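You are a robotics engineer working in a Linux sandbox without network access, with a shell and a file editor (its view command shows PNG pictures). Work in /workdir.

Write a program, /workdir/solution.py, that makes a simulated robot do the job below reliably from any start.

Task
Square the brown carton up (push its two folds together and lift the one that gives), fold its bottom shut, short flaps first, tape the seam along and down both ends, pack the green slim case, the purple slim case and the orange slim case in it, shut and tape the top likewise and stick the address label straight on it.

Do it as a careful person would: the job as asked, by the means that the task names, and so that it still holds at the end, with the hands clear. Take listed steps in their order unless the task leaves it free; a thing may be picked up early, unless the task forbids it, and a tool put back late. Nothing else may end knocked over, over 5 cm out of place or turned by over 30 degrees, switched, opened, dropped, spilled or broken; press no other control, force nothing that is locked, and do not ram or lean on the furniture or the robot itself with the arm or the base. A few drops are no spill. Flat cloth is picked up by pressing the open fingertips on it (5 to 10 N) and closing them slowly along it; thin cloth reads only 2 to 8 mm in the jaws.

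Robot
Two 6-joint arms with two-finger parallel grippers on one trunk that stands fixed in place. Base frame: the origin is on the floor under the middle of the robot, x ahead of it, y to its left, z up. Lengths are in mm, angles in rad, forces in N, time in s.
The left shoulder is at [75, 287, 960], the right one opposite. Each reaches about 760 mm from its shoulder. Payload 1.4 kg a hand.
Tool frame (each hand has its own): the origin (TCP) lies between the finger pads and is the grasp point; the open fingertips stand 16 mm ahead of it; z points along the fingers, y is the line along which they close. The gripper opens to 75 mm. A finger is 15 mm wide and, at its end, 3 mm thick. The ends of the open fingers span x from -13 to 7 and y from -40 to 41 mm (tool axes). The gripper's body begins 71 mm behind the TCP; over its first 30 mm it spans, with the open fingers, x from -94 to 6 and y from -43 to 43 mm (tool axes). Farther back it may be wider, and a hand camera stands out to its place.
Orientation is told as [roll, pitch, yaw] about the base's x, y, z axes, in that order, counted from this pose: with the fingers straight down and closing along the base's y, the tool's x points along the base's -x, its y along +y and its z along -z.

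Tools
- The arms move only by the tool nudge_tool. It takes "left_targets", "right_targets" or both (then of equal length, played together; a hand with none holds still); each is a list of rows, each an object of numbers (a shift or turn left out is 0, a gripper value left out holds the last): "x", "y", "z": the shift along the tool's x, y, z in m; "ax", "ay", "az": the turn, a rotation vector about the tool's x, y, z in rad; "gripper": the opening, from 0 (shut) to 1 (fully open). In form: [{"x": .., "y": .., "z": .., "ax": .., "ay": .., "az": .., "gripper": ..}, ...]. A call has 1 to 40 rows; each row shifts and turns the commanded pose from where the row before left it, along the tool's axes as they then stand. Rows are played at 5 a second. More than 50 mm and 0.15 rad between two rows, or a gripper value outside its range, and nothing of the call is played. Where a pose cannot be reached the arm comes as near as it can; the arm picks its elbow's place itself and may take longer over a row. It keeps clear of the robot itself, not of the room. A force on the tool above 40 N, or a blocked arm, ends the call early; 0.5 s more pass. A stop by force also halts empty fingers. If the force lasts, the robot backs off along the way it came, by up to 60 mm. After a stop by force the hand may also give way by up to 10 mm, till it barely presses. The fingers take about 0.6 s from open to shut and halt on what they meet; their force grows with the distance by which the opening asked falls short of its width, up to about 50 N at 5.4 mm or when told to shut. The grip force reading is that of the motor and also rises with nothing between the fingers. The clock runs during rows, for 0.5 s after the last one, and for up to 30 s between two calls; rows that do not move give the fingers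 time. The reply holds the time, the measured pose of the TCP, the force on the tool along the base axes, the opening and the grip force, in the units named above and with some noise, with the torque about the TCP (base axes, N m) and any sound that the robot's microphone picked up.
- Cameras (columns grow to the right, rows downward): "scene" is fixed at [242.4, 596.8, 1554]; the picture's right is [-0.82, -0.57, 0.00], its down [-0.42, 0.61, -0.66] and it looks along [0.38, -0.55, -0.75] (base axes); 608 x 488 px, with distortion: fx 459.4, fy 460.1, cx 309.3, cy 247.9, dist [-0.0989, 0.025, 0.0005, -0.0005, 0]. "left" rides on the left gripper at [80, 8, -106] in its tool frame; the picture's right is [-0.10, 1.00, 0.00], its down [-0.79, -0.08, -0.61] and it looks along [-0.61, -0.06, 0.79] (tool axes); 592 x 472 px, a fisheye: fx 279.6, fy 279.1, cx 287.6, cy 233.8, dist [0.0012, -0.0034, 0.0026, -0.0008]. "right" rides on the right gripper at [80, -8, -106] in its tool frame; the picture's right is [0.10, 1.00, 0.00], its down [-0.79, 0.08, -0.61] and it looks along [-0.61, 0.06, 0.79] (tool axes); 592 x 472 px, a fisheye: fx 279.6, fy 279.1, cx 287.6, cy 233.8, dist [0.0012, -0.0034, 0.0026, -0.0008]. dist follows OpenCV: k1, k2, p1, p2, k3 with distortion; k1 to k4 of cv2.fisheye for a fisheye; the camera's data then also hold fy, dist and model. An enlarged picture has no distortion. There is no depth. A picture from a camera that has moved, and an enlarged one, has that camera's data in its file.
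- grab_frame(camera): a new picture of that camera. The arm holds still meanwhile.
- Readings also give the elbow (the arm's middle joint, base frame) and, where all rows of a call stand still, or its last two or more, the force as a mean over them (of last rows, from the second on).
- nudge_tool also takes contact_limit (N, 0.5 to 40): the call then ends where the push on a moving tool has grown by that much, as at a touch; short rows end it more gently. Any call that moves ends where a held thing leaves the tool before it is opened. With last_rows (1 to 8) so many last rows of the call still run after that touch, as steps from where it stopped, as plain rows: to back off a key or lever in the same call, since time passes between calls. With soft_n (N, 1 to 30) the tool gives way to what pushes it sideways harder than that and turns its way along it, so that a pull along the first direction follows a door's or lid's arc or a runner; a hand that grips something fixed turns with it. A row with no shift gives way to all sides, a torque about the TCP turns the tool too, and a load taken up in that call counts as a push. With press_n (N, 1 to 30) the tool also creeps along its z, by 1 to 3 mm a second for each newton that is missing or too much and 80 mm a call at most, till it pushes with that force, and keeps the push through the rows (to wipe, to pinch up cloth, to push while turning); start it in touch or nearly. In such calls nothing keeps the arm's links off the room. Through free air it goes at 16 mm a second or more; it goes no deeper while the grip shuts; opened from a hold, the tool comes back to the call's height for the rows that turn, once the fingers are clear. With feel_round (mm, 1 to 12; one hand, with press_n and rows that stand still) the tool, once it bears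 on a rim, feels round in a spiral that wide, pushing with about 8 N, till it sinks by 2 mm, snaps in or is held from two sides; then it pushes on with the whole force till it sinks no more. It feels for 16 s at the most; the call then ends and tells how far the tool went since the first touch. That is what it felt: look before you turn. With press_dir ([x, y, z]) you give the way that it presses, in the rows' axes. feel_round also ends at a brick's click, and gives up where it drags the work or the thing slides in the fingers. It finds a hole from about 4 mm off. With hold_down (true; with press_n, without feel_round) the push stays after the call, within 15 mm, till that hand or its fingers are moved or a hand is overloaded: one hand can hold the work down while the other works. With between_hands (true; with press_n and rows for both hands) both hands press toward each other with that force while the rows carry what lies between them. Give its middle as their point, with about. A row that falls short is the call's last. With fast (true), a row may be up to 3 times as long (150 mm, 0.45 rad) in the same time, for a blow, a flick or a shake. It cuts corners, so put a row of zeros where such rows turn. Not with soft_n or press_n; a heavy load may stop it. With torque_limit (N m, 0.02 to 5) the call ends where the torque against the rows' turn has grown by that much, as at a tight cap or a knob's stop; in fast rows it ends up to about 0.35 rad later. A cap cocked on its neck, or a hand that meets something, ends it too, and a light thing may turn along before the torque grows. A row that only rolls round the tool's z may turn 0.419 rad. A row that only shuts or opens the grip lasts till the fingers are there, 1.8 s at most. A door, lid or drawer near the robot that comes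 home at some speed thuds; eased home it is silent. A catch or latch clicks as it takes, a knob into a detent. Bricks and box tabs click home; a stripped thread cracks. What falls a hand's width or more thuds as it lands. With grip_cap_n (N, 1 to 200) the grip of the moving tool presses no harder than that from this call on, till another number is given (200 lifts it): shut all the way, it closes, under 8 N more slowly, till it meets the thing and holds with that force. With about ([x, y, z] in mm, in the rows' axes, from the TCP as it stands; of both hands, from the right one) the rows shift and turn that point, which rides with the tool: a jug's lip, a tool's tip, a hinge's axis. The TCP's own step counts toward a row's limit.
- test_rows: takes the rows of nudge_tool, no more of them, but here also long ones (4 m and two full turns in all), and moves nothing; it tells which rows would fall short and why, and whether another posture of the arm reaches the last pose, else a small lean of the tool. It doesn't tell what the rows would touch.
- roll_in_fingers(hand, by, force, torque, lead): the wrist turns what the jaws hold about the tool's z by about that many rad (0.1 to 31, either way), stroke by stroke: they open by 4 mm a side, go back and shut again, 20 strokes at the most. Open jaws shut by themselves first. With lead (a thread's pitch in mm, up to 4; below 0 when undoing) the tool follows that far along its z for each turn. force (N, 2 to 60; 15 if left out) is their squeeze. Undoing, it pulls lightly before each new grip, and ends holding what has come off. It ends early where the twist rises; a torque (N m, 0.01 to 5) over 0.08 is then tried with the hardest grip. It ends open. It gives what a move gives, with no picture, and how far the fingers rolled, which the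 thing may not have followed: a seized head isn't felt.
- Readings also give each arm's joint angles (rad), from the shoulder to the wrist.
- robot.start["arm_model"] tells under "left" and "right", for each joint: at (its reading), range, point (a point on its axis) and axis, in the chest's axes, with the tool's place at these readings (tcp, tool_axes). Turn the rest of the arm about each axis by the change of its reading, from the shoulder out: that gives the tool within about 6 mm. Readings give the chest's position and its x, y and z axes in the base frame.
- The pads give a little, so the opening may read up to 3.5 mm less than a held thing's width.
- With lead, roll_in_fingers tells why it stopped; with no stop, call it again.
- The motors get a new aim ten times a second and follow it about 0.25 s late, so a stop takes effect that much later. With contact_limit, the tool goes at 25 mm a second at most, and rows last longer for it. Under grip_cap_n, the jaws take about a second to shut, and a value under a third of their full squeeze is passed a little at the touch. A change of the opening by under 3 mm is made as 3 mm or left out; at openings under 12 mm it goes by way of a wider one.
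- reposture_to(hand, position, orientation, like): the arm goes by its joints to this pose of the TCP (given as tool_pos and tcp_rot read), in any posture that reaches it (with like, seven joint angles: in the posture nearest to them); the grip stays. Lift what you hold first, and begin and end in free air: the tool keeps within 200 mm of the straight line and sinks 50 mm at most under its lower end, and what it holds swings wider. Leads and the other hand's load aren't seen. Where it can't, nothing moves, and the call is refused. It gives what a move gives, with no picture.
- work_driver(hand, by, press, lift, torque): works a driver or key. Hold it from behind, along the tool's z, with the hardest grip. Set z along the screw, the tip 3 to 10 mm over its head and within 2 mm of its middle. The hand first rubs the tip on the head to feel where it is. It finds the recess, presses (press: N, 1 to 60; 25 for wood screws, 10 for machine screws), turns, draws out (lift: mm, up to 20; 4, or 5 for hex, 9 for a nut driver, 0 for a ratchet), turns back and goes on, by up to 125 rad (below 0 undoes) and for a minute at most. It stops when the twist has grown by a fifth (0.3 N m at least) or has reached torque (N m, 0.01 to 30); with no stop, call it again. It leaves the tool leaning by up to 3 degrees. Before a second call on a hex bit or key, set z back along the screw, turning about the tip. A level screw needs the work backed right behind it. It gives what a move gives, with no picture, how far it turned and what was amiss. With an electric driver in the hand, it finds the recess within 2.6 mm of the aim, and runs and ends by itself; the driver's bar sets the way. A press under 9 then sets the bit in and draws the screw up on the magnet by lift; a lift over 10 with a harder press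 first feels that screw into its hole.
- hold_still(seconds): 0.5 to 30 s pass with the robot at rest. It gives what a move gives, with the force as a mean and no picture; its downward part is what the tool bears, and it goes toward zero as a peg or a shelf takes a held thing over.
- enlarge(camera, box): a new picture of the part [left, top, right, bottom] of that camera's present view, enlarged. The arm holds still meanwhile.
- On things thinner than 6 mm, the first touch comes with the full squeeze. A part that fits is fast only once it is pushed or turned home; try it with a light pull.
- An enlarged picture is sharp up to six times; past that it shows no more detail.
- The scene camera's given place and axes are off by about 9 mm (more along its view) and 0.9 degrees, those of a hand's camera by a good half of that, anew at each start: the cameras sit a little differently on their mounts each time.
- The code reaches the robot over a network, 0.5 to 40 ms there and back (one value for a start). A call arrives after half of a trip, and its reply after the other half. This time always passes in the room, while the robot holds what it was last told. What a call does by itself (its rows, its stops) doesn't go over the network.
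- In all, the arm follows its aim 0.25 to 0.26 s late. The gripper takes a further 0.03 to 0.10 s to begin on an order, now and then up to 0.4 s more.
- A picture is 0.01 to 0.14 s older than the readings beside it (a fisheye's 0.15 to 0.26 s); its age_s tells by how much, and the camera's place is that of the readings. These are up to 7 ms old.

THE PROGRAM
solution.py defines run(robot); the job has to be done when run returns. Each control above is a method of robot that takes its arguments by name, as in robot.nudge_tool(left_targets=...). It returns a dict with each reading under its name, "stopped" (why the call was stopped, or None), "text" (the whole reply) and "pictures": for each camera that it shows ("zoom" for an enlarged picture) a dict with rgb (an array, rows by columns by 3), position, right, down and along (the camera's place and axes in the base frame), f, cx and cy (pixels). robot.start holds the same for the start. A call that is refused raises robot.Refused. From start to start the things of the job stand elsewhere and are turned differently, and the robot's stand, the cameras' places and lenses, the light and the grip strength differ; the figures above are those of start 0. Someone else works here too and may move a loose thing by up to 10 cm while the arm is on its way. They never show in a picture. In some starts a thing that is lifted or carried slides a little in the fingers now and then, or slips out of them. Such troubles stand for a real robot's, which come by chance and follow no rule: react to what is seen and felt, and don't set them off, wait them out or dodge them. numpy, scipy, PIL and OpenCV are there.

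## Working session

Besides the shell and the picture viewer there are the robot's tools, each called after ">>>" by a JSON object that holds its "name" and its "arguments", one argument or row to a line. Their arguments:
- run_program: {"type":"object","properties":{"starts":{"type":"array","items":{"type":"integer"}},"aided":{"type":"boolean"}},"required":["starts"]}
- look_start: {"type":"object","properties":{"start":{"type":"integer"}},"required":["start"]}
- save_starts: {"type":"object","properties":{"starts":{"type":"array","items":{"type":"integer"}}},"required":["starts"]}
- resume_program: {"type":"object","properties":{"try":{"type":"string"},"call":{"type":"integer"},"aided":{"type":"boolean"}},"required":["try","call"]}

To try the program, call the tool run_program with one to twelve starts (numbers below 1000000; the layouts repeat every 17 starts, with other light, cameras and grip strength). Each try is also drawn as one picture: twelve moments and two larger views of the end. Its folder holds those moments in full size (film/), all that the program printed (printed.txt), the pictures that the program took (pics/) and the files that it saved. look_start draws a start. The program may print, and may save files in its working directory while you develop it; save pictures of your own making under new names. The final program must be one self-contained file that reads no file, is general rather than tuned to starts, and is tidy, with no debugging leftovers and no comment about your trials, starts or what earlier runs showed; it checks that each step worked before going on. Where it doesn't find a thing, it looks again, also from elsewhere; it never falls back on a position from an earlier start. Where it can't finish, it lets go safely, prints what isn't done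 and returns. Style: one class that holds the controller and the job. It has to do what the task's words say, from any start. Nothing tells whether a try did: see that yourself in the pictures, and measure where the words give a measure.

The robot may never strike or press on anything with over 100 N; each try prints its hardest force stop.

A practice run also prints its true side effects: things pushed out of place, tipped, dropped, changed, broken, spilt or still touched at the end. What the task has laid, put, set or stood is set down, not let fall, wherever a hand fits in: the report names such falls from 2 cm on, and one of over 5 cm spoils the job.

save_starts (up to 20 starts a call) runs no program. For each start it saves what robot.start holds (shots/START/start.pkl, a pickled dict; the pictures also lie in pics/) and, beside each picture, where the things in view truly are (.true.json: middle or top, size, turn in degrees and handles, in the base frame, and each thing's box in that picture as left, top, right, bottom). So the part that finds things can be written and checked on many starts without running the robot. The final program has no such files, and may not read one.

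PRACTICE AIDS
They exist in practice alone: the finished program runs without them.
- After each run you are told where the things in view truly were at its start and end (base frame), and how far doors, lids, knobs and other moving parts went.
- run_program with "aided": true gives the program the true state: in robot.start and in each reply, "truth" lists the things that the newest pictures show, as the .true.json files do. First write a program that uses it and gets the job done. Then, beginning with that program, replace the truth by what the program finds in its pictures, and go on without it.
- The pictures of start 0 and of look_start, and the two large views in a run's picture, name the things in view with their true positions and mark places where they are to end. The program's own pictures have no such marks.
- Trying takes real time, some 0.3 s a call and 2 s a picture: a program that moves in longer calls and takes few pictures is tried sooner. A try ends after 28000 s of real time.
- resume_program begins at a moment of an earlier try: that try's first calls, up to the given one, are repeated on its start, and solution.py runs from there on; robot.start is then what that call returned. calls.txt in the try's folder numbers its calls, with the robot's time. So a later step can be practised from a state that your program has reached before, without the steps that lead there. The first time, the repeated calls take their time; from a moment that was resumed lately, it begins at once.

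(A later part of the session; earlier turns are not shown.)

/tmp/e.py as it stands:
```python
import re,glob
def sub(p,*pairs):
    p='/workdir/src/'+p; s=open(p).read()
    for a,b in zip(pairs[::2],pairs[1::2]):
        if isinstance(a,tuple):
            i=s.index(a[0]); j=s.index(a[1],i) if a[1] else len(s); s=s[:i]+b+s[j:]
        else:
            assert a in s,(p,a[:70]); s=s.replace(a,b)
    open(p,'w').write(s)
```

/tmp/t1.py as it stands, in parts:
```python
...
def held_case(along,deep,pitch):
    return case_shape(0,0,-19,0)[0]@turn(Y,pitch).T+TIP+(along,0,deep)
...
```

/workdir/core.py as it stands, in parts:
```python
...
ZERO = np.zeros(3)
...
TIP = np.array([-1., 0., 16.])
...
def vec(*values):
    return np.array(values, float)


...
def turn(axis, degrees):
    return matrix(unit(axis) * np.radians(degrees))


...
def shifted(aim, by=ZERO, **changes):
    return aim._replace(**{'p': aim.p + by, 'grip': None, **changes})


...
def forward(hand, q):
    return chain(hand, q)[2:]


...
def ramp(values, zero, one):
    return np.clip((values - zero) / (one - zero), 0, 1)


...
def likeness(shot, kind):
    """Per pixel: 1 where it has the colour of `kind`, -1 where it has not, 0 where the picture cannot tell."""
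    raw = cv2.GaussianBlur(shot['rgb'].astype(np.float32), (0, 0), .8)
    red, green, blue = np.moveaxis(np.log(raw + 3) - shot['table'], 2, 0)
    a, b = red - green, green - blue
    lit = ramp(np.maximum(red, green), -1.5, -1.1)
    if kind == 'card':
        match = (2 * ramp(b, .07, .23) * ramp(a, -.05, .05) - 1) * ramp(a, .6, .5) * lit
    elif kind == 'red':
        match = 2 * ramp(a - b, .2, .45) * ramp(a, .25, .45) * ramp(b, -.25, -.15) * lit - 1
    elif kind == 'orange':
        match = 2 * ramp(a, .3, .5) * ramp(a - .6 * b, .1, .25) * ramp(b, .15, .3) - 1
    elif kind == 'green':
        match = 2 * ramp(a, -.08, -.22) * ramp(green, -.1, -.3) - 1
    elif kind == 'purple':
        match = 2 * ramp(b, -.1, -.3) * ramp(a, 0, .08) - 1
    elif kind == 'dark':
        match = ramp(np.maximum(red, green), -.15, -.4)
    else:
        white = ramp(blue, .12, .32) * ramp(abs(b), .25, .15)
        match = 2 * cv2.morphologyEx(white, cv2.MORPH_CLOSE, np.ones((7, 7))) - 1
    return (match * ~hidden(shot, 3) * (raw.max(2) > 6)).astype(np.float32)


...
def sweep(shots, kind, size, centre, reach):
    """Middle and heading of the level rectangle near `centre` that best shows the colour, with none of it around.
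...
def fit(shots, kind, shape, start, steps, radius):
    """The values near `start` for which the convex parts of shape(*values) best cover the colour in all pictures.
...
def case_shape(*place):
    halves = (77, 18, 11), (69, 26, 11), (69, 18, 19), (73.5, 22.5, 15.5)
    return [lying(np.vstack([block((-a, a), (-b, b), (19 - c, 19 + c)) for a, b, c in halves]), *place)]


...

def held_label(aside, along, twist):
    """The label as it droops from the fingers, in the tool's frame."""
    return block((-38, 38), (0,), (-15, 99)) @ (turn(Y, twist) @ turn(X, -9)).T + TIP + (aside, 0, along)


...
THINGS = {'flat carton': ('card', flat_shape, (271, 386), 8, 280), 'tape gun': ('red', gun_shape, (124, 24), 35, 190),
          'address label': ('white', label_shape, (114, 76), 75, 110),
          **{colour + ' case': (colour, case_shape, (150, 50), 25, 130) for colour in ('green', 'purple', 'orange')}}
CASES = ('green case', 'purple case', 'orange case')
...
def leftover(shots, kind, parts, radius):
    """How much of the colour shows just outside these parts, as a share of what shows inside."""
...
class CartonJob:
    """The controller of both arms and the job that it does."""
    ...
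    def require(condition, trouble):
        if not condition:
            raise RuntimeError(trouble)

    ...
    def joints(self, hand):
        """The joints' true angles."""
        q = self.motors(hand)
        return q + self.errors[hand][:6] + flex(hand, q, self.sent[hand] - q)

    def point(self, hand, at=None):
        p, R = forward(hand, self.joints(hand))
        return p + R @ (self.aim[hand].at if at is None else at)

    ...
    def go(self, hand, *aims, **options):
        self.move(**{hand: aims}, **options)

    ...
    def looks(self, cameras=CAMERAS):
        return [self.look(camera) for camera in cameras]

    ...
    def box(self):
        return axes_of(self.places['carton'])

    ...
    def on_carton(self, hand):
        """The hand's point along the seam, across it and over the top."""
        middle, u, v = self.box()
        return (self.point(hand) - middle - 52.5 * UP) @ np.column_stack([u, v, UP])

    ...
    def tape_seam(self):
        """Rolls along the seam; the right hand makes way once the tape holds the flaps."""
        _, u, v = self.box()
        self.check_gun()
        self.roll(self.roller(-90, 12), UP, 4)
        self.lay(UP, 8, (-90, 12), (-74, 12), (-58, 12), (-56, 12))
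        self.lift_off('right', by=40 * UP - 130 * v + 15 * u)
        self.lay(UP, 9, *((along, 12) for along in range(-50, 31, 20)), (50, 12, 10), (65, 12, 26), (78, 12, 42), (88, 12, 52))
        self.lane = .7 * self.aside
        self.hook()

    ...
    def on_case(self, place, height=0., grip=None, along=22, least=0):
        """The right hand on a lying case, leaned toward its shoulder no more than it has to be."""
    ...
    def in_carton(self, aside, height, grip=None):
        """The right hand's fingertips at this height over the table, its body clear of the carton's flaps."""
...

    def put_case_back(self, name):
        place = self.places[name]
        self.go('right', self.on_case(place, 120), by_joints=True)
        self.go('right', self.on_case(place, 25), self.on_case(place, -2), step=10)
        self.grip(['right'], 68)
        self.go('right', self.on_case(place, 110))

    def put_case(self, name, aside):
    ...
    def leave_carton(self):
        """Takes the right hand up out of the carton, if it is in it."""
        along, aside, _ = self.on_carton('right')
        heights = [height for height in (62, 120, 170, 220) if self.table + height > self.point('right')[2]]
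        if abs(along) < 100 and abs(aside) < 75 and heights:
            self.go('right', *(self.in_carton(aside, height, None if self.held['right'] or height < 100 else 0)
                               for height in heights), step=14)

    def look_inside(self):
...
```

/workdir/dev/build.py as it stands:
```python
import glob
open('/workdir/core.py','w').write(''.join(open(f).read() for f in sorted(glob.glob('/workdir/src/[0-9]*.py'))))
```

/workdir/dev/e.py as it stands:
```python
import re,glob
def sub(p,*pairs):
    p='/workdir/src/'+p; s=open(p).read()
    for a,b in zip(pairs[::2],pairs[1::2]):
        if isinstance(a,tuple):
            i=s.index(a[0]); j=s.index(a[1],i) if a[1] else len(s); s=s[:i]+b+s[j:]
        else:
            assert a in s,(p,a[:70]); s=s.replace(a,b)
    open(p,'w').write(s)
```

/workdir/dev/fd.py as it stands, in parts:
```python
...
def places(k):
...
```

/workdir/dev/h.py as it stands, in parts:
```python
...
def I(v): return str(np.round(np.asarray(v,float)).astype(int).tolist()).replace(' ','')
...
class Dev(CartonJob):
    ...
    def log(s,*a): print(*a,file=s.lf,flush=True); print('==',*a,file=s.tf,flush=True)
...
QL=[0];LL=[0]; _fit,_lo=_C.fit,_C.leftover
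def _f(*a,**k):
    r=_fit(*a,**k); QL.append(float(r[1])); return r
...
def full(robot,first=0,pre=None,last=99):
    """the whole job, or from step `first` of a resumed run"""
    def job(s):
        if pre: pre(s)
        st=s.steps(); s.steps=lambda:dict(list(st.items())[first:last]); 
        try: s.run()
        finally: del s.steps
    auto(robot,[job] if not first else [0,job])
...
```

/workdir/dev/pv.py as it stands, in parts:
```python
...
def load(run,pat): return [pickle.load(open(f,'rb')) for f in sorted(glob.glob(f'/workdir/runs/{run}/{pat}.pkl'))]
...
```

View /tmp/a.png

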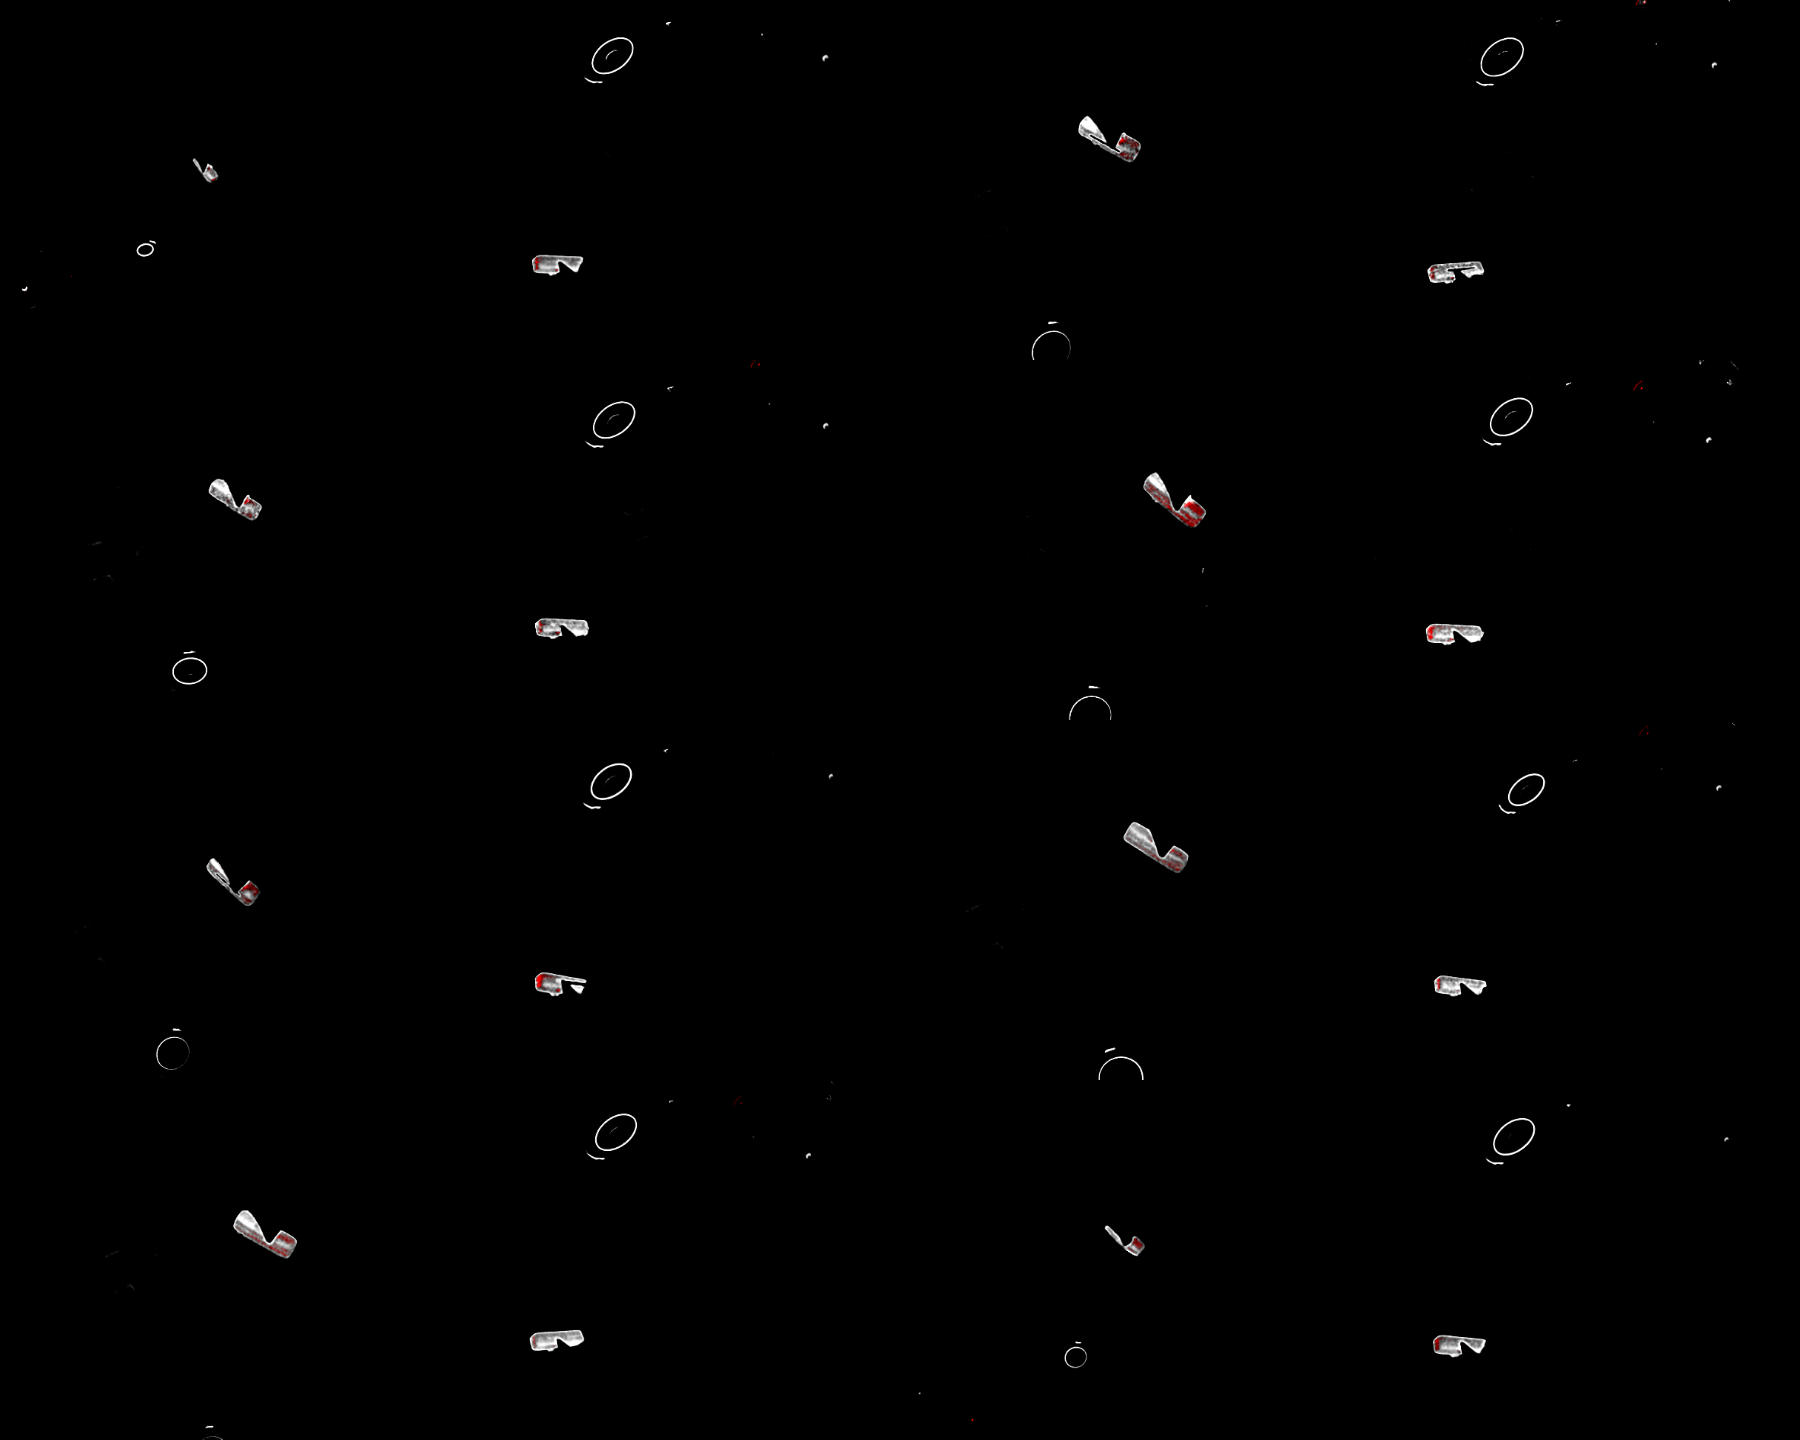

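```bash
cd /workdir/dev; python3 - <<'E'
from e import *
sub('2_shapes.py',"""        match = 2 * ramp(a, .3, .5) * ramp(a - .6 * b, .1, .25) * ramp(b, .15, .3) - 1
""","""        match = 2 * ramp(a, .3, .5) * np.maximum(ramp(a - .6 * b, .1, .25), ramp(a, .56, .62)) * ramp(b, .15, .3) - 1
""","""def held_label(aside""","""def held_case(along, deep, pitch):
    \"\"\"A case in the fingers, in the tool's frame; its values are zero where it lies as it was meant to be gripped.\"\"\"
    return case_shape(-22, 0, -22, 0)[0] @ turn(Y, pitch).T + TIP + (along, 0, deep)


def held_label(aside""")
sub('90_pack.py',"""    def put_case_back(self, name):
        place = self.places[name]
        self.go('right', self.on_case(place, 120), by_joints=True)
        self.go('right', self.on_case(place, 25), self.on_case(place, -2), step=10)
        self.grip(['right'], 68)
        self.go('right', self.on_case(place, 110))
""","""    def case_in_fingers(self, name):
        \"\"\"How far the held case has shifted along its length and out of the fingers, and how far it has tipped.\"\"\"
        p, R = forward('right', self.joints('right'))
        shots = [dict(shot, screens=[]) for shot in self.looks()]
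        fits = [fit(shots, THINGS[name][0], lambda *sits: [held_case(*sits) @ R.T + p], (along, 0, 0), (10, 4, 4), 150)
                for along in (0, -40, 40)]
        sits, quality = max(fits, key=lambda found: found[1] - .002 * abs(found[0]).sum())
        return sits if quality > .4 else ZERO

    def beside_carton(self):
        _, u, v = self.box()
        return shifted(self.in_carton(0, 255), -200 * v - 40 * u)

    def put_case_back(self, name):
        self.go('right', self.beside_carton(), by_joints=True)
        along, deep, _ = self.case_in_fingers(name)
        aims = [self.on_case(self.places[name], height + max(deep, 0), along=22 - along) for height in (120, 25, -2, 110)]
        self.go('right', aims[0], by_joints=True)
        self.go('right', *aims[1:3], step=10)
        self.grip(['right'], 68)
        self.go('right', aims[3])
""","""        _, u, v = self.box()
        self.go('right', shifted(self.in_carton(0, 255), -200 * v - 40 * u), by_joints=True)
        self.go('right', self.in_carton(0, 255))
""","""        self.go('right', self.beside_carton(), by_joints=True)
        self.go('right', self.in_carton(0, 255))
        self.require((abs(self.case_in_fingers(name) - (4, 0, 0)) < (16, 14, 14)).all(), f'the {name} lies badly in the fingers')
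""","""        along, aside, _ = self.on_carton('right')
        heights = [height for height in (62, 120, 170, 220) if self.table + height > self.point('right')[2]]
        if abs(along) < 100 and abs(aside) < 75 and heights:
            self.go('right', *(self.in_carton(aside, height, None if self.held['right'] or height < 100 else 0)
                               for height in heights), step=14)
""","""        along, aside, _ = self.on_carton('right')
        if abs(along) < 100 and abs(aside) < 75:
            for heights, grip in ((62, 110), None), ((140, 170, 220), None if self.held['right'] else 0):
                if heights := [height for height in heights if self.table + height > self.point('right')[2]]:
                    self.go('right', *(self.in_carton(aside, height, grip) for height in heights), step=14)
""")
E
cat >> h.py <<'E'
def _cf(s,name,_f=CartonJob.case_in_fingers):
    r=_f(s,name); t=s.fresh.get(name.replace(' case',' slim case')); p,R=forward('right',s.joints('right'))
    s.log('    case in fingers',name,np.round(r,1),np.round(QL[-3:],2).tolist(),t and I((vec(*t['centre'])-p)@R-TIP+(22,0,3))); return r
Dev.case_in_fingers=_cf
E
cd ..; cp core.py /tmp/oldcore.py; python3 dev/build.py
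cat > /tmp/t4.py <<'E'
import sys,glob,pickle,os
sys.path[:0]=['/workdir','/tmp']
import core,oldcore,numpy as np
from multiprocessing import Pool
def one(d):
    o=[]
    fs=sorted(glob.glob(d+'/p*_scene.pkl'))
    tr=[f for f in fs if all(os.path.exists(f'{d}/p{int(os.path.basename(f)[1:].split("_")[0])-k:03d}_{c}.pkl') for k,c in((1,'right'),(2,'left')))]
    tr=[f for f in tr if any(w in pickle.load(open(f,'rb'))['where'] for w in('take_stock','take_case','draw_case','find:'))]
    for f in tr[:1]+tr[-30:-6:8]:
        n=int(os.path.basename(f)[1:].split('_')[0]); sh=[pickle.load(open(f'{d}/p{n-k:03d}_{c}.pkl','rb')) for k,c in((2,'left'),(1,'right'),(0,'scene'))]
        t=None
        for s in sh: t=s['truth'].get('orange slim case',t)
        if not t or sh[0]['table'] is None: continue
        r=[]
        for m in oldcore,core:
            z=t['centre'][2]-19
            g=m.sweep(sh,'orange',(150,50),m.vec(500,100,z+25),560)-(0,0,25,0)
            p,q=m.fit(sh,'orange',m.case_shape,g,(6,6,2,3),130); l=m.leftover(sh,'orange',m.case_shape(*p),130)
            r.append('%s q%.2f l%.2f'%(np.r_[p[:2]-t['centre'][:2],p[2]-z,(p[3]-t['yaw']+45)%90-45].round().astype(int).tolist(),q,l))
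        o.append(f'{d[-2:]} {n} '+' -> '.join(r))
    return '\n'.join(o)
with Pool(4) as P:
    for o in P.imap(one,sorted(glob.glob('/workdir/runs/122_start*'))): print(o,flush=True)
E
python3 /tmp/t4.py
```

```text
68 62 [-10, 0, -5, 0] q0.74 l0.00 -> [-11, 0, -3, 1] q0.78 l0.00
68 62 [-10, 0, -5, 0] q0.74 l0.00 -> [-11, 0, -3, 1] q0.78 l0.00
68 166 [-452, 858, 0, 13] q-0.00 l0.00 -> [-452, 858, 0, 13] q-0.00 l0.00
68 544 [-451, 833, 0, 13] q-0.00 l0.00 -> [-13, 0, -1, 1] q0.17 l0.00
69 62 [-8, 8, 1, 2] q0.64 l0.00 -> [-8, 8, 1, 2] q0.81 l0.00
69 62 [-8, 8, 1, 2] q0.64 l0.00 -> [-8, 8, 1, 2] q0.81 l0.00
69 157 [-230, -383, -6, -13] q-0.00 l0.00 -> [-230, -383, -6, -13] q-0.00 l0.00
69 521 [-244, -319, 2, -13] q-0.02 l0.00 -> [-244, -319, 2, -13] q-0.02 l0.00
70 62 [2, -13, -4, 1] q0.58 l0.02 -> [2, -13, -4, 1] q0.68 l0.02
70 62 [2, -13, -4, 1] q0.58 l0.02 -> [2, -13, -4, 1] q0.68 l0.02
70 155 [-251, 845, 0, 3] q-0.00 l0.00 -> [-251, 845, 0, 3] q-0.00 l0.00
70 548 [49, 954, 0, -27] q-0.00 l0.00 -> [27, 938, 0, -21] q0.00 l78.00
71 62 [-13, 0, 1, 3] q0.65 l0.00 -> [-13, 0, 1, 3] q0.76 l0.00
71 62 [-13, 0, 1, 3] q0.65 l0.00 -> [-13, 0, 1, 3] q0.76 l0.00
71 164 [686, 387, 6, 18] q-0.00 l0.00 -> [686, 387, 6, 18] q-0.00 l0.00
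71 516 [690, 378, 14, 22] q-0.00 l0.00 -> [-10, -4, -2, 4] q0.23 l0.00
72 62 [-6, 3, 2, 2] q0.71 l0.00 -> [-2, 2, -1, 2] q0.81 l0.00
72 72 [-3, 2, 4, 5] q0.90 l0.00 -> [-3, 3, 5, 6] q0.94 l0.00
72 449 [783, 357, 6, -39] q-0.00 l0.00 -> [783, 357, 6, -39] q-0.00 l0.00
72 519 [769, 439, 6, -39] q-0.00 l0.00 -> [769, 439, 6, -39] q-0.00 l0.00
73 62 [-15, 5, 2, 1] q0.59 l0.00 -> [-13, 6, -2, 1] q0.77 l0.00
73 65 [-15, 4, 1, 2] q0.60 l0.00 -> [-13, 5, -1, 2] q0.77 l0.00
73 140 [-327, 897, 0, -20] q-0.00 l0.00 -> [-327, 897, 0, -20] q-0.00 l0.00
73 599 [-327, 897, 0, -20] q-0.00 l0.00 -> [-327, 897, 0, -20] q-0.00 l0.00
75 62 [-13, 1, -7, 2] q0.74 l0.00 -> [-14, 1, -5, 2] q0.79 l0.00
75 62 [-13, 1, -7, 2] q0.74 l0.00 -> [-14, 1, -5, 2] q0.79 l0.00
75 160 [871, 363, 8, 33] q-0.01 l0.00 -> [871, 363, 8, 33] q-0.01 l0.00
75 514 [874, 378, 4, -42] q-0.00 l0.00 -> [874, 378, 4, -42] q-0.00 l0.00
77 62 [-21, -4, -7, 2] q0.64 l0.00 -> [-21, -4, -6, 1] q0.78 l0.00
77 62 [-21, -4, -7, 2] q0.64 l0.00 -> [-21, -4, -6, 1] q0.78 l0.00
77 172 [-418, 917, 0, -6] q-0.00 l0.00 -> [-418, 917, 0, -6] q-0.00 l0.00
77 522 [-417, 900, 0, -6] q-0.00 l0.00 -> [-417, 900, 0, -6] q-0.00 l0.00
78 62 [-11, -12, 4, 2] q0.61 l0.00 -> [-9, -12, 2, 2] q0.79 l0.00
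78 83 [-9, -11, 2, 2] q0.62 l0.00 -> [-9, -12, 0, 2] q0.80 l0.00
78 445 [-87, 975, 0, -32] q0.00 l0.00 -> [-87, 975, 0, -32] q0.00 l0.00
78 556 [-359, 918, 0, -8] q-0.00 l0.00 -> [-359, 918, 0, -8] q-0.00 l0.00
80 62 [-17, 17, 3, 3] q0.28 l0.03 -> [-17, 18, 2, 2] q0.50 l0.04
80 62 [-17, 17, 3, 3] q0.28 l0.03 -> [-17, 18, 2, 2] q0.50 l0.04
80 102 [-11, 20, -1, 4] q0.12 l0.00 -> [-11, 21, -1, 4] q0.73 l0.01
80 552 [-323, 810, 0, -32] q0.00 l0.00 -> [-323, 810, 0, -32] q0.00 l0.00
81 62 [2, 11, -2, 3] q0.62 l0.01 -> [3, 12, -2, 3] q0.86 l0.01
81 72 [2, -2, -1, -1] q0.61 l0.09 -> [-2, 13, 2, 1] q0.91 l0.00
81 467 [-359, 833, 0, -11] q-0.00 l0.00 -> [-359, 833, 0, -11] q-0.00 l0.00
81 642 [-383, 689, 2, -14] q-0.00 l0.00 -> [-383, 689, 2, -14] q-0.00 l0.00
84 62 [2, 19, 2, 6] q0.58 l0.01 -> [2, 19, 2, 6] q0.71 l0.01
84 62 [2, 19, 2, 6] q0.58 l0.01 -> [2, 19, 2, 6] q0.71 l0.01
84 159 [-370, 878, 0, -6] q-0.00 l0.00 -> [-370, 878, 0, -6] q-0.00 l0.00
84 559 [-357, 885, 0, -6] q-0.00 l0.00 -> [-357, 885, 0, -6] q-0.00 l0.00
```

```bash
cd /workdir; cat > solution.py <<'E'
import sys; sys.path.insert(0,'/workdir/dev')
from h import *
def pre(s):
    f=CartonJob.straddle; n=[0]
    def st(self,hand,above,down,thing):
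        if thing in CASES:
            n[0]+=1
            if n[0]==2: above,down=(shifted(a,40*a.R[:,0],grip=a.grip) for a in(above,down))
        f(self,hand,above,down,thing)
    Dev.straddle=st
def run(robot): full(robot,5,pre,6)
E
```

```text
(no output)
```

>>> {"name": "resume_program", "arguments": {
  "try": "122_start80",
  "call": 466,
  "aided": true
}}

```text
start 80: the program ran to its end; ended at 1077 s after 284 calls; force stops 0; side effects: none; picture: runs/125_start80/film.png
truly, at the start (base frame, mm): brown carton middle [471.0, 208.0, 742.0], turned -73.0 degrees; green slim case middle [318.0, -255.0, 759.0], turned 87.0 degrees; brown carton inside top [428.0, 195.0, 828.0], turned -73.0 degrees; purple slim case middle [437.0, -316.0, 759.0], turned -121.0 degrees; orange slim case middle [492.0, -133.0, 759.0], turned 26.0 degrees; address label middle [651.0, -179.0, 815.0], turned -50.0 degrees; brown carton front bottom flap middle [381.0, 181.0, 742.0], turned to 0.0 degrees (shut 90.0, open 0.0); brown carton back bottom flap middle [431.0, 18.0, 752.0], turned to 0.0 degrees (shut 90.0, open 0.0); brown carton left bottom flap middle [378.0, 206.0, 749.0], turned to 0.0 degrees (shut 90.0, open 0.0); brown carton left wall middle [464.0, 232.0, 749.0], turned to 2.0 degrees (shut 90.0, open 0.0); brown carton back wall middle [520.0, 45.0, 752.0], turned to 178.0 degrees (shut 90.0, open 0.0); brown carton left top flap middle [550.0, 258.0, 749.0], turned to 0.0 degrees (shut 90.0, open 0.0); brown carton front top flap middle [561.0, 235.0, 742.0], turned to 0.0 degrees (shut 90.0, open 0.0); brown carton back top flap middle [610.0, 73.0, 752.0], turned to 0.0 degrees (shut 90.0, open 0.0); label feeder middle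 [671.0, -162.0, 777.0], turned -50.0 degrees
truly, at the end (base frame, mm): brown carton middle [410.0, 134.0, 792.0], turned -5.0 degrees; green slim case middle [425.0, 105.0, 766.0], turned -6.0 degrees; purple slim case middle [420.0, -13.0, 766.0], turned 176.0 degrees; orange slim case middle [413.0, 47.0, 766.0], turned -4.0 degrees; address label middle [651.0, -179.0, 815.0], turned -50.0 degrees; brown carton back top flap middle [393.0, -39.0, 886.0], turned to -0.7 degrees (shut 90.0, open 0.0); brown carton back wall middle [393.0, -39.0, 792.0], turned to 89.8 degrees (shut 90.0, open 0.0); brown carton left top flap middle [290.0, 58.0, 882.0], turned to 0.0 degrees (shut 90.0, open 0.0); red tape gun middle [494.0, 497.0, 769.0], turned 18.0 degrees; brown carton front top flap middle [410.0, 135.0, 886.0], turned to -1.2 degrees (shut 90.0, open 0.0); brown carton left wall middle [290.0, 58.0, 792.0], turned to 90.2 degrees (shut 90.0, open 0.0); brown carton right top flap middle [514.0, 38.0, 882.0], turned to -1.5 degrees (shut 90.0, open 0.0); brown carton left bottom flap middle [333.0, 54.0, 745.0], turned to 89.7 degrees (shut 90.0, open 0.0)
truly, parts that move: brown carton front bottom flap turns from 90 (shut) to 0 (open) degrees: 0 at the start, -7.9 to 90.3 on the way, 90 at the end; brown carton back bottom flap turns from 90 (shut) to 0 (open) degrees: 0 at the start, -7.5 to 90.3 on the way, 90 at the end; brown carton left bottom flap turns from 90 (shut) to 0 (open) degrees: 0 at the start, -0.4 to 113.3 on the way, 89.7 at the end; brown carton left wall turns from 90 (shut) to 0 (open) degrees: 2 at the start, 2 to 135 on the way, 90.2 at the end; brown carton back wall turns from 90 (shut) to 0 (open) degrees: 178 at the start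, 45 to 178 on the way, 89.8 at the end; brown carton left top flap turns from 90 (shut) to 0 (open) degrees: 0 at the start, 0 to 0 on the way, 0 at the end; brown carton front top flap turns from 90 (shut) to 0 (open) degrees: 0 at the start, -6.9 to 5.6 on the way, -1.2 at the end; brown carton back top flap turns from 90 (shut) to 0 (open) degrees: 0 at the start, -5.8 to 16.3 on the way, -0.7 at the end
Trouble: the hand did not get down round the purple case.
The carton is packed, taped and labelled.
```

```bash
cd /workdir; cat runs/125_start80/log.txt | cut -c1-220; grep -n "put_case\|leave_carton\|straddle" runs/125_start80/trace.txt | cut -c1-170
```

```text
resumed ('122_start80', 466) 0.37
    case in fingers green case [-0.6 -4.8 -2.8] [0.79, 0.81, 0.77] [-10,-16,-1]
ERR #601 the hand did not get down round the purple case ['take_case:1598', 'st:9', 'straddle:758'] TRUE [400,35,792,-1] B l90 r90 f90 b90 sq90 T l0 r1 f-1 b-1
CK 609 let_go TRUE [400,35,792,-1] B l90 r90 f90 b90 sq90 T l0 r1 f-1 b-1 t899
    case in fingers purple case [ 0.6 -3.6  1.5] [0.78, 0.82, 0.76] [-9,-15,0]
  #651>> the right forearm leant on something, up to 5 N
  #652>> the right forearm leant on something, up to 4 N
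  #661>> the right forearm leant on something, up to 5 N
    case in fingers orange case [ 1.2 -3.4 -1. ] [0.77, 0.82, 0.74] [-8,-15,3]
CK 728 pack TRUE [402,48,792,-6] B l90 r90 f90 b90 sq90 T l0 r-2 f-1 b-1 t1045
CK 750 job TRUE [402,48,792,-6] B l90 r90 f90 b90 sq90 T l0 r-2 f-1 b-1 t1077
43:#513 t790 straddle:754<st:9<take_case:1598 r p[306,-261,785] e[-3,1,-1] r[0,0,0] F[0,0,0] g68 m0.59
44:#514 t790 settle:743<straddle:755<st:9<take_case:1598 r p[309,-261,786] e[0,1,0] r[0,0,0] F[0,0,0] g68 m0.59
45:#515 t792 straddle:754<st:9<take_case:1598 r p[307,-262,752] e[-1,0,0] r[0,0,0] F[0,0,0] g68 m0.59
49:#518 t800 put_case:1628<g:143<pack:1703 r p[351,-151,989] e[-1,-1,-1] r[0,1,0] F[0,0,0] g52 m0.46
50:#519 t803 put_case:1629<g:143<pack:1703 r p[389,51,991] e[-2,1,0] r[0,0,0] F[0,0,0] g52 m0.06
53:#525 t807 put_case:1635<g:143<pack:1703 r p[389,88,906] e[-2,0,1] r[0,0,0] F[0,0,0] g52 m0.26
54:#526 t809 put_case:1635<g:143<pack:1703 r p[375,91,817] e[-2,3,2] r[0,-1,0] F[0,0,0] g52 m0.22
55:#527 t810 settle:743<put_case:1636<g:143<pack:1703 r p[375,86,807] e[-2,-2,-8] r[-1,1,0] F[0,0,2] g52 m0.22
56:#528 t811 settle:743<put_case:1636<g:143<pack:1703 r p[375,87,810] e[-2,-1,-6] r[0,1,0] F[0,0,2] g52 m0.22
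57:#529 t812 settle:743<put_case:1636<g:143<pack:1703 r p[377,87,814] e[0,-1,-1] r[0,0,0] F[0,0,0] g52 m0.22
58:#530 t814 put_case:1639<g:143<pack:1703 r p[378,89,781] e[2,1,6] r[1,-1,0] F[0,0,-2] g52 m0.30
59:#531 t816 put_case:1641<g:143<pack:1703 r p[379,88,762] e[3,0,6] r[1,-1,0] F[0,0,-2] g52 m0.33
60:#532 t818 put_case:1647<g:143<pack:1703 r p[379,87,762] e[1,-1,0] r[0,0,0] F[0,0,0] g63 m0.36
61:#533 t820 leave_carton:1660<put_case:1648<g:143 r p[378,86,838] e[-2,-1,-8] r[0,1,0] F[0,0,2] g63 m0.21
62:#534 t822 leave_carton:1660<put_case:1648<g:143 r p[390,87,947] e[0,0,-8] r[-1,1,0] F[0,0,2] g0 m0.21
63:#535 t824 put_case:1649<g:143<pack:1703 r p[390,87,949] e[-1,0,-6] r[-1,1,0] F[0,0,2] g0 m0.21
64:-- put_case None
74:#554 t840 straddle:754<st:9<take_case:1598 r p[403,-347,798] e[1,3,11] r[-3,0,0] F[1,-2,-7] g68 m0.78
75:#555 t841 settle:743<straddle:755<st:9<take_case:1598 r p[406,-346,792] e[4,4,5] r[-3,-1,1] F[0,-2,-3] g68 m0.78
76:#556 t842 settle:743<straddle:755<st:9<take_case:1598 r p[405,-343,787] e[3,7,1] r[-2,-1,1] F[0,-2,-1] g68 m0.78
77:#557 t843 settle:743<straddle:755<st:9<take_case:1598 r p[403,-340,786] e[1,10,0] r[-1,0,1] F[0,-2,-1] g68 m0.78
78:#558 t844 settle:743<straddle:755<st:9<take_case:1598 r p[403,-340,786] e[1,10,0] r[-1,0,1] F[0,-2,-1] g68 m0.78
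79:#559 t845 settle:743<straddle:755<st:9<take_case:1598 r p[402,-340,786] e[0,10,0] r[-1,0,2] F[0,-2,-1] g68 m0.78
80:#560 t846 settle:743<straddle:755<st:9<take_case:1598 r p[402,-340,786] e[0,10,0] r[-1,0,1] F[0,-2,-1] g68 m0.78
81:#561 t847 settle:743<straddle:755<st:9<take_case:1598 r p[402,-340,786] e[0,10,0] r[-1,0,1] F[0,-2,-1] g68 m0.78
82:#562 t848 straddle:754<st:9<take_case:1598 r p[411,-339,762] e[9,11,10] r[0,-2,2] F[0,-3,-7] g68 m0.85
83:#563 t849 settle:743<straddle:755<st:9<take_case:1598 r p[411,-338,752] e[9,12,1] r[0,-2,2] F[-1,-3,-1] g68 m0.85
84:#564 t850 settle:743<straddle:755<st:9<take_case:1598 r p[409,-337,751] e[7,13,-1] r[0,-1,2] F[-1,-3,0] g68 m0.85
85:#565 t851 settle:743<straddle:755<st:9<take_case:1598 r p[408,-337,751] e[6,13,0] r[0,-1,2] F[-1,-3,0] g68 m0.85
86:#566 t852 settle:743<straddle:755<st:9<take_case:1598 r p[408,-338,751] e[6,12,-1] r[0,-1,2] F[-1,-2,0] g68 m0.85
87:#567 t853 settle:743<straddle:755<st:9<take_case:1598 r p[408,-338,751] e[6,12,-1] r[0,-1,2] F[-1,-2,0] g68 m0.85
88:#568 t854 settle:743<straddle:755<st:9<take_case:1598 r p[403,-338,749] e[1,12,-3] r[0,0,2] F[0,-2,0] g68 m0.85
89:#569 t855 settle:743<straddle:755<st:9<take_case:1598 r p[404,-338,749] e[2,12,-2] r[0,0,2] F[0,-2,0] g68 m0.85
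90:#570 t856 straddle:754<st:9<take_case:1598 r p[396,-337,785] e[-1,10,-2] r[1,0,1] F[0,-2,0] g68 m0.79
91:#571 t857 settle:743<straddle:755<st:9<take_case:1598 r p[394,-337,785] e[-3,10,-2] r[1,1,0] F[0,-2,0] g68 m0.79
92:#572 t858 settle:743<straddle:755<st:9<take_case:1598 r p[395,-337,785] e[-2,11,-2] r[1,0,0] F[0,-2,0] g68 m0.79
93:#573 t859 settle:743<straddle:755<st:9<take_case:1598 r p[396,-337,785] e[-1,10,-1] r[1,0,0] F[0,-2,0] g68 m0.79
94:#574 t860 settle:743<straddle:755<st:9<take_case:1598 r p[396,-337,785] e[-1,10,-1] r[1,0,0] F[0,-2,0] g68 m0.79
95:#575 t860 settle:743<straddle:755<st:9<take_case:1598 r p[395,-337,785] e[-1,11,-1] r[1,0,0] F[0,-2,0] g68 m0.79
96:#576 t861 settle:743<straddle:755<st:9<take_case:1598 r p[396,-337,785] e[-1,11,-1] r[1,0,0] F[0,-2,0] g68 m0.79
97:#577 t862 settle:743<straddle:755<st:9<take_case:1598 r p[396,-336,785] e[-1,11,-1] r[1,0,0] F[0,-2,0] g68 m0.79
98:#578 t864 straddle:754<st:9<take_case:1598 r p[398,-353,768] e[1,-6,16] r[-5,0,0] F[1,-1,-9] g68 m0.83
99:#579 t865 settle:743<straddle:755<st:9<take_case:1598 r p[401,-345,752] e[5,2,0] r[-3,-1,1] F[0,-1,0] g68 m0.83
100:#580 t866 settle:743<straddle:755<st:9<take_case:1598 r p[399,-340,751] e[2,8,-1] r[-1,0,2] F[0,-2,0] g68 m0.83
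101:#581 t867 settle:743<straddle:755<st:9<take_case:1598 r p[400,-340,751] e[3,8,-1] r[0,0,2] F[0,-2,0] g68 m0.83
102:#582 t868 settle:743<straddle:755<st:9<take_case:1598 r p[399,-339,750] e[2,8,-1] r[0,0,2] F[0,-2,0] g68 m0.83
103:#583 t868 settle:743<straddle:755<st:9<take_case:1598 r p[398,-337,750] e[1,10,-2] r[0,0,2] F[0,-2,0] g68 m0.83
104:#584 t869 settle:743<straddle:755<st:9<take_case:1598 r p[398,-337,750] e[1,10,-1] r[1,0,1] F[0,-2,0] g68 m0.83
105:#585 t870 settle:743<straddle:755<st:9<take_case:1598 r p[397,-337,750] e[1,11,-1] r[1,0,1] F[0,-2,0] g68 m0.83
106:#586 t872 straddle:754<st:9<take_case:1598 r p[403,-325,774] e[-4,28,-12] r[6,1,-1] F[0,-4,5] g68 m0.77
107:#587 t872 settle:743<straddle:755<st:9<take_case:1598 r p[405,-323,779] e[-2,30,-7] r[6,0,0] F[0,-5,2] g68 m0.77
108:#588 t873 settle:743<straddle:755<st:9<take_case:1598 r p[405,-323,779] e[-3,30,-7] r[7,1,0] F[0,-5,2] g68 m0.77
109:#589 t874 settle:743<straddle:755<st:9<take_case:1598 r p[405,-323,780] e[-3,30,-7] r[7,1,0] F[0,-5,2] g68 m0.77
110:#590 t875 settle:743<straddle:755<st:9<take_case:1598 r p[405,-323,780] e[-2,30,-6] r[6,1,0] F[0,-5,1] g68 m0.77
111:#591 t876 settle:743<straddle:755<st:9<take_case:1598 r p[406,-323,781] e[-1,30,-6] r[6,0,0] F[0,-5,1] g68 m0.77
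112:#592 t877 settle:743<straddle:755<st:9<take_case:1598 r p[406,-323,781] e[-1,30,-6] r[6,0,0] F[0,-5,1] g68 m0.77
113:#593 t878 settle:743<straddle:755<st:9<take_case:1598 r p[406,-323,781] e[-1,30,-6] r[6,0,0] F[0,-5,1] g68 m0.77
114:#594 t880 straddle:754<st:9<take_case:1598 r p[407,-348,765] e[0,5,14] r[-4,0,0] F[1,-3,-9] g68 m0.85
115:#595 t880 settle:743<straddle:755<st:9<take_case:1598 r p[407,-349,759] e[0,4,8] r[-4,0,0] F[1,-2,-5] g68 m0.85
116:#596 t881 settle:743<straddle:755<st:9<take_case:1598 r p[410,-346,757] e[3,7,5] r[-3,0,1] F[0,-2,-4] g68 m0.85
117:#597 t882 settle:743<straddle:755<st:9<take_case:1598 r p[411,-344,755] e[3,9,3] r[-2,-1,1] F[0,-2,-3] g68 m0.85
118:#598 t883 settle:743<straddle:755<st:9<take_case:1598 r p[411,-344,755] e[4,9,3] r[-2,-1,1] F[0,-2,-3] g68 m0.85
119:#599 t884 settle:743<straddle:755<st:9<take_case:1598 r p[412,-344,755] e[4,9,3] r[-2,-1,1] F[0,-2,-3] g68 m0.85
120:#600 t885 settle:743<straddle:755<st:9<take_case:1598 r p[411,-344,755] e[4,9,3] r[-2,-1,1] F[0,-2,-2] g68 m0.85
121:#601 t886 settle:743<straddle:755<st:9<take_case:1598 r p[411,-343,755] e[3,10,3] r[-2,0,1] F[0,-3,-3] g68 m0.85
122:== ERR #601 the hand did not get down round the purple case ['take_case:1598', 'st:9', 'straddle:758'] TRUE [400,35,792,-1] B l90 r90 f90 b90 sq90 T l0 r1 f-1 b-1
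140:#631 t919 straddle:754<st:9<take_case:1598 r p[417,-312,788] e[-1,-2,1] r[0,0,0] F[0,0,-1] g68 m0.74
141:#632 t920 settle:743<straddle:755<st:9<take_case:1598 r p[419,-311,787] e[0,-1,0] r[0,0,0] F[0,0,0] g68 m0.74
142:#633 t921 straddle:754<st:9<take_case:1598 r p[420,-311,752] e[1,-1,0] r[0,0,0] F[0,0,0] g68 m0.85
146:#636 t929 put_case:1628<g:143<pack:1703 r p[351,-147,992] e[-1,1,1] r[0,0,0] F[0,0,-1] g52 m0.46
147:#637 t932 put_case:1629<g:143<pack:1703 r p[389,52,990] e[-3,0,0] r[0,0,0] F[0,0,0] g52 m0.04
150:#643 t936 put_case:1635<g:143<pack:1703 r p[391,15,909] e[0,-1,3] r[0,0,0] F[0,0,-1] g52 m0.08
151:#644 t937 settle:743<put_case:1636<g:143<pack:1703 r p[390,15,908] e[-1,-1,3] r[0,0,0] F[0,0,-1] g52 m0.08
152:#645 t938 settle:743<put_case:1636<g:143<pack:1703 r p[393,15,902] e[1,-1,-4] r[0,1,0] F[0,0,1] g52 m0.08
153:#646 t939 settle:743<put_case:1636<g:143<pack:1703 r p[394,16,902] e[2,0,-3] r[0,0,0] F[-1,0,1] g52 m0.08
154:#647 t940 settle:743<put_case:1636<g:143<pack:1703 r p[390,15,900] e[-1,-1,-6] r[-1,1,0] F[0,0,2] g52 m0.08
155:#648 t941 settle:743<put_case:1636<g:143<pack:1703 r p[392,17,903] e[1,2,-2] r[0,0,0] F[0,0,1] g52 m0.08
156:#649 t943 put_case:1635<g:143<pack:1703 r p[378,16,818] e[1,0,2] r[0,0,0] F[0,0,-1] g52 m0.04
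157:#650 t945 put_case:1639<g:143<pack:1703 r p[380,18,781] e[4,3,5] r[1,-1,0] F[-1,0,-2] g52 m0.08
159:#651 t947 put_case:1641<g:143<pack:1703 r p[391,28,772] e[15,12,16] r[3,-3,0] F[-2,-1,-5] g52 m0.14
161:#652 t948 put_case:1647<g:143<pack:1703 r p[391,29,772] e[0,1,-1] r[0,0,0] F[0,0,0] g63 m0.16
162:#653 t951 leave_carton:1660<put_case:1648<g:143 r p[381,27,838] e[1,-2,-7] r[-1,1,0] F[0,0,2] g63 m0.08
163:#654 t953 leave_carton:1660<put_case:1648<g:143 r p[393,29,947] e[2,0,-8] r[0,1,0] F[-1,0,3] g0 m0.04
164:#655 t955 put_case:1649<g:143<pack:1703 r p[394,29,948] e[2,0,-7] r[0,1,0] F[-1,0,2] g0 m0.04
165:-- put_case None
174:#663 t969 leave_carton:1660<spread_cases:1683<pack:1694 r p[382,58,842] e[2,0,-4] r[0,0,-1] F[0,0,1] g46 m0.13
175:#664 t972 leave_carton:1660<spread_cases:1683<pack:1694 r p[391,58,948] e[0,0,-8] r[-1,1,0] F[0,0,2] g0 m0.10
197:#703 t1007 straddle:754<st:9<take_case:1598 r p[421,-150,788] e[0,1,2] r[0,0,0] F[0,0,-1] g68 m0.61
198:#704 t1008 straddle:754<st:9<take_case:1598 r p[423,-149,753] e[1,1,1] r[0,0,0] F[0,0,0] g68 m0.71
202:#707 t1015 put_case:1628<g:143<pack:1703 r p[342,-137,994] e[0,1,3] r[0,0,0] F[0,0,-1] g52 m0.50
203:#708 t1018 put_case:1629<g:143<pack:1703 r p[392,60,991] e[-1,2,0] r[1,0,0] F[0,0,0] g52 m0.09
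206:#714 t1022 put_case:1635<g:143<pack:1703 r p[392,66,909] e[-1,1,3] r[0,0,0] F[0,0,-1] g52 m0.09
207:#715 t1023 settle:743<put_case:1636<g:143<pack:1703 r p[392,66,909] e[-1,1,3] r[0,0,0] F[0,0,-1] g52 m0.09
208:#716 t1024 settle:743<put_case:1636<g:143<pack:1703 r p[393,64,905] e[0,-1,-1] r[0,0,0] F[0,0,0] g52 m0.09
209:#717 t1026 put_case:1635<g:143<pack:1703 r p[379,66,814] e[0,0,-2] r[0,0,0] F[0,0,0] g52 m0.11
210:#718 t1028 put_case:1639<g:143<pack:1703 r p[378,65,778] e[0,0,2] r[0,0,1] F[0,0,-1] g52 m0.21
211:#719 t1030 put_case:1641<g:143<pack:1703 r p[377,62,766] e[-1,-3,10] r[0,0,1] F[0,1,-3] g52 m0.25
212:#720 t1031 put_case:1647<g:143<pack:1703 r p[379,63,765] e[2,1,-1] r[1,0,0] F[0,0,0] g56 m0.23
213:#721 t1034 leave_carton:1660<put_case:1648<g:143 r p[382,60,838] e[0,-4,-8] r[-1,1,-1] F[0,0,2] g56 m0.09
214:#722 t1036 leave_carton:1660<put_case:1648<g:143 r p[395,65,957] e[2,3,2] r[1,0,0] F[0,0,0] g0 m0.10
215:#723 t1038 put_case:1649<g:143<pack:1703 r p[395,65,958] e[2,2,2] r[1,0,0] F[0,0,0] g0 m0.10
216:-- put_case None
226:#737 t1058 straddle:754<st:9<take_gun:1284 l p[392,351,796] e[-1,0,0] r[0,0,0] F[0,0,0] g60 m0.63
227:#738 t1059 straddle:754<st:9<take_gun:1284 l p[393,352,761] e[0,1,1] r[0,0,0] F[0,0,-1] g60 m0.63
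```

```bash
cd /workdir; cat > solution.py <<'E'
import sys; sys.path.insert(0,'/workdir/dev')
from h import *
def pre(s):
    f=CartonJob.straddle; n=[0]
    def st(self,hand,above,down,thing):
        if thing in CASES:
            n[0]+=1; d={1:-35,3:-16,5:42}.get(n[0],0); s.log('shift',thing,d)
            above,down=(shifted(a,d*a.R[:,0],grip=a.grip) for a in(above,down))
        f(self,hand,above,down,thing)
    Dev.straddle=st
def run(robot): full(robot,5,pre,6)
E
```

```text
(no output)
```

>>> {"name": "resume_program", "arguments": {
  "try": "122_start80",
  "call": 466,
  "aided": true
}}

```text
start 80: the program ran to its end; ended at 1065 s after 260 calls; force stops 0; side effects: none; picture: runs/126_start80/film.png
truly, at the start (base frame, mm): brown carton middle [471.0, 208.0, 742.0], turned -73.0 degrees; green slim case middle [318.0, -255.0, 759.0], turned 87.0 degrees; brown carton inside top [428.0, 195.0, 828.0], turned -73.0 degrees; purple slim case middle [437.0, -316.0, 759.0], turned -121.0 degrees; orange slim case middle [492.0, -133.0, 759.0], turned 26.0 degrees; address label middle [651.0, -179.0, 815.0], turned -50.0 degrees; brown carton front bottom flap middle [381.0, 181.0, 742.0], turned to 0.0 degrees (shut 90.0, open 0.0); brown carton back bottom flap middle [431.0, 18.0, 752.0], turned to 0.0 degrees (shut 90.0, open 0.0); brown carton left bottom flap middle [378.0, 206.0, 749.0], turned to 0.0 degrees (shut 90.0, open 0.0); brown carton left wall middle [464.0, 232.0, 749.0], turned to 2.0 degrees (shut 90.0, open 0.0); brown carton back wall middle [520.0, 45.0, 752.0], turned to 178.0 degrees (shut 90.0, open 0.0); brown carton left top flap middle [550.0, 258.0, 749.0], turned to 0.0 degrees (shut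 90.0, open 0.0); brown carton front top flap middle [561.0, 235.0, 742.0], turned to 0.0 degrees (shut 90.0, open 0.0); brown carton back top flap middle [610.0, 73.0, 752.0], turned to 0.0 degrees (shut 90.0, open 0.0); label feeder middle [671.0, -162.0, 777.0], turned -50.0 degrees
truly, at the end (base frame, mm): brown carton middle [410.0, 142.0, 792.0], turned -7.0 degrees; green slim case middle [422.0, 113.0, 766.0], turned -7.0 degrees; purple slim case middle [408.0, -4.0, 766.0], turned 174.0 degrees; orange slim case middle [414.0, 55.0, 766.0], turned -6.0 degrees; address label middle [651.0, -179.0, 815.0], turned -50.0 degrees; brown carton back top flap middle [388.0, -30.0, 886.0], turned to -0.4 degrees (shut 90.0, open 0.0); brown carton back wall middle [389.0, -30.0, 792.0], turned to 89.8 degrees (shut 90.0, open 0.0); brown carton left top flap middle [288.0, 69.0, 882.0], turned to -0.7 degrees (shut 90.0, open 0.0); brown carton front top flap middle [410.0, 143.0, 886.0], turned to -1.3 degrees (shut 90.0, open 0.0); red tape gun middle [494.0, 498.0, 769.0], turned 19.0 degrees; brown carton left wall middle [288.0, 69.0, 792.0], turned to 90.2 degrees (shut 90.0, open 0.0); brown carton right top flap middle [511.0, 43.0, 882.0], turned to -1.4 degrees (shut 90.0, open 0.0); brown carton left bottom flap middle [331.0, 64.0, 745.0], turned to 89.7 degrees (shut 90.0, open 0.0)
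truly, parts that move: brown carton front bottom flap turns from 90 (shut) to 0 (open) degrees: 0 at the start, 0 to 90.1 on the way, 90 at the end; brown carton back bottom flap turns from 90 (shut) to 0 (open) degrees: 0 at the start, 0 to 90 on the way, 90 at the end; brown carton left bottom flap turns from 90 (shut) to 0 (open) degrees: 0 at the start, 0 to 89.9 on the way, 89.7 at the end; brown carton left wall turns from 90 (shut) to 0 (open) degrees: 2 at the start, 2 to 90.2 on the way, 90.2 at the end; brown carton back wall turns from 90 (shut) to 0 (open) degrees: 178 at the start, 89.8 to 178 on the way, 89.8 at the end; brown carton left top flap turns from 90 (shut) to 0 (open) degrees: 0 at the start, -0.7 to 0 on the way, -0.7 at the end; brown carton front top flap turns from 90 (shut) to 0 (open) degrees: 0 at the start, -6.5 to 0.6 on the way, -1.3 at the end; brown carton back top flap turns from 90 (shut) to 0 (open) degrees: 0 at the start, -5.5 to 5.1 on the way, -0.4 at the end
Trouble: the green case lies badly in the fingers.
The carton is packed, taped and labelled.
```

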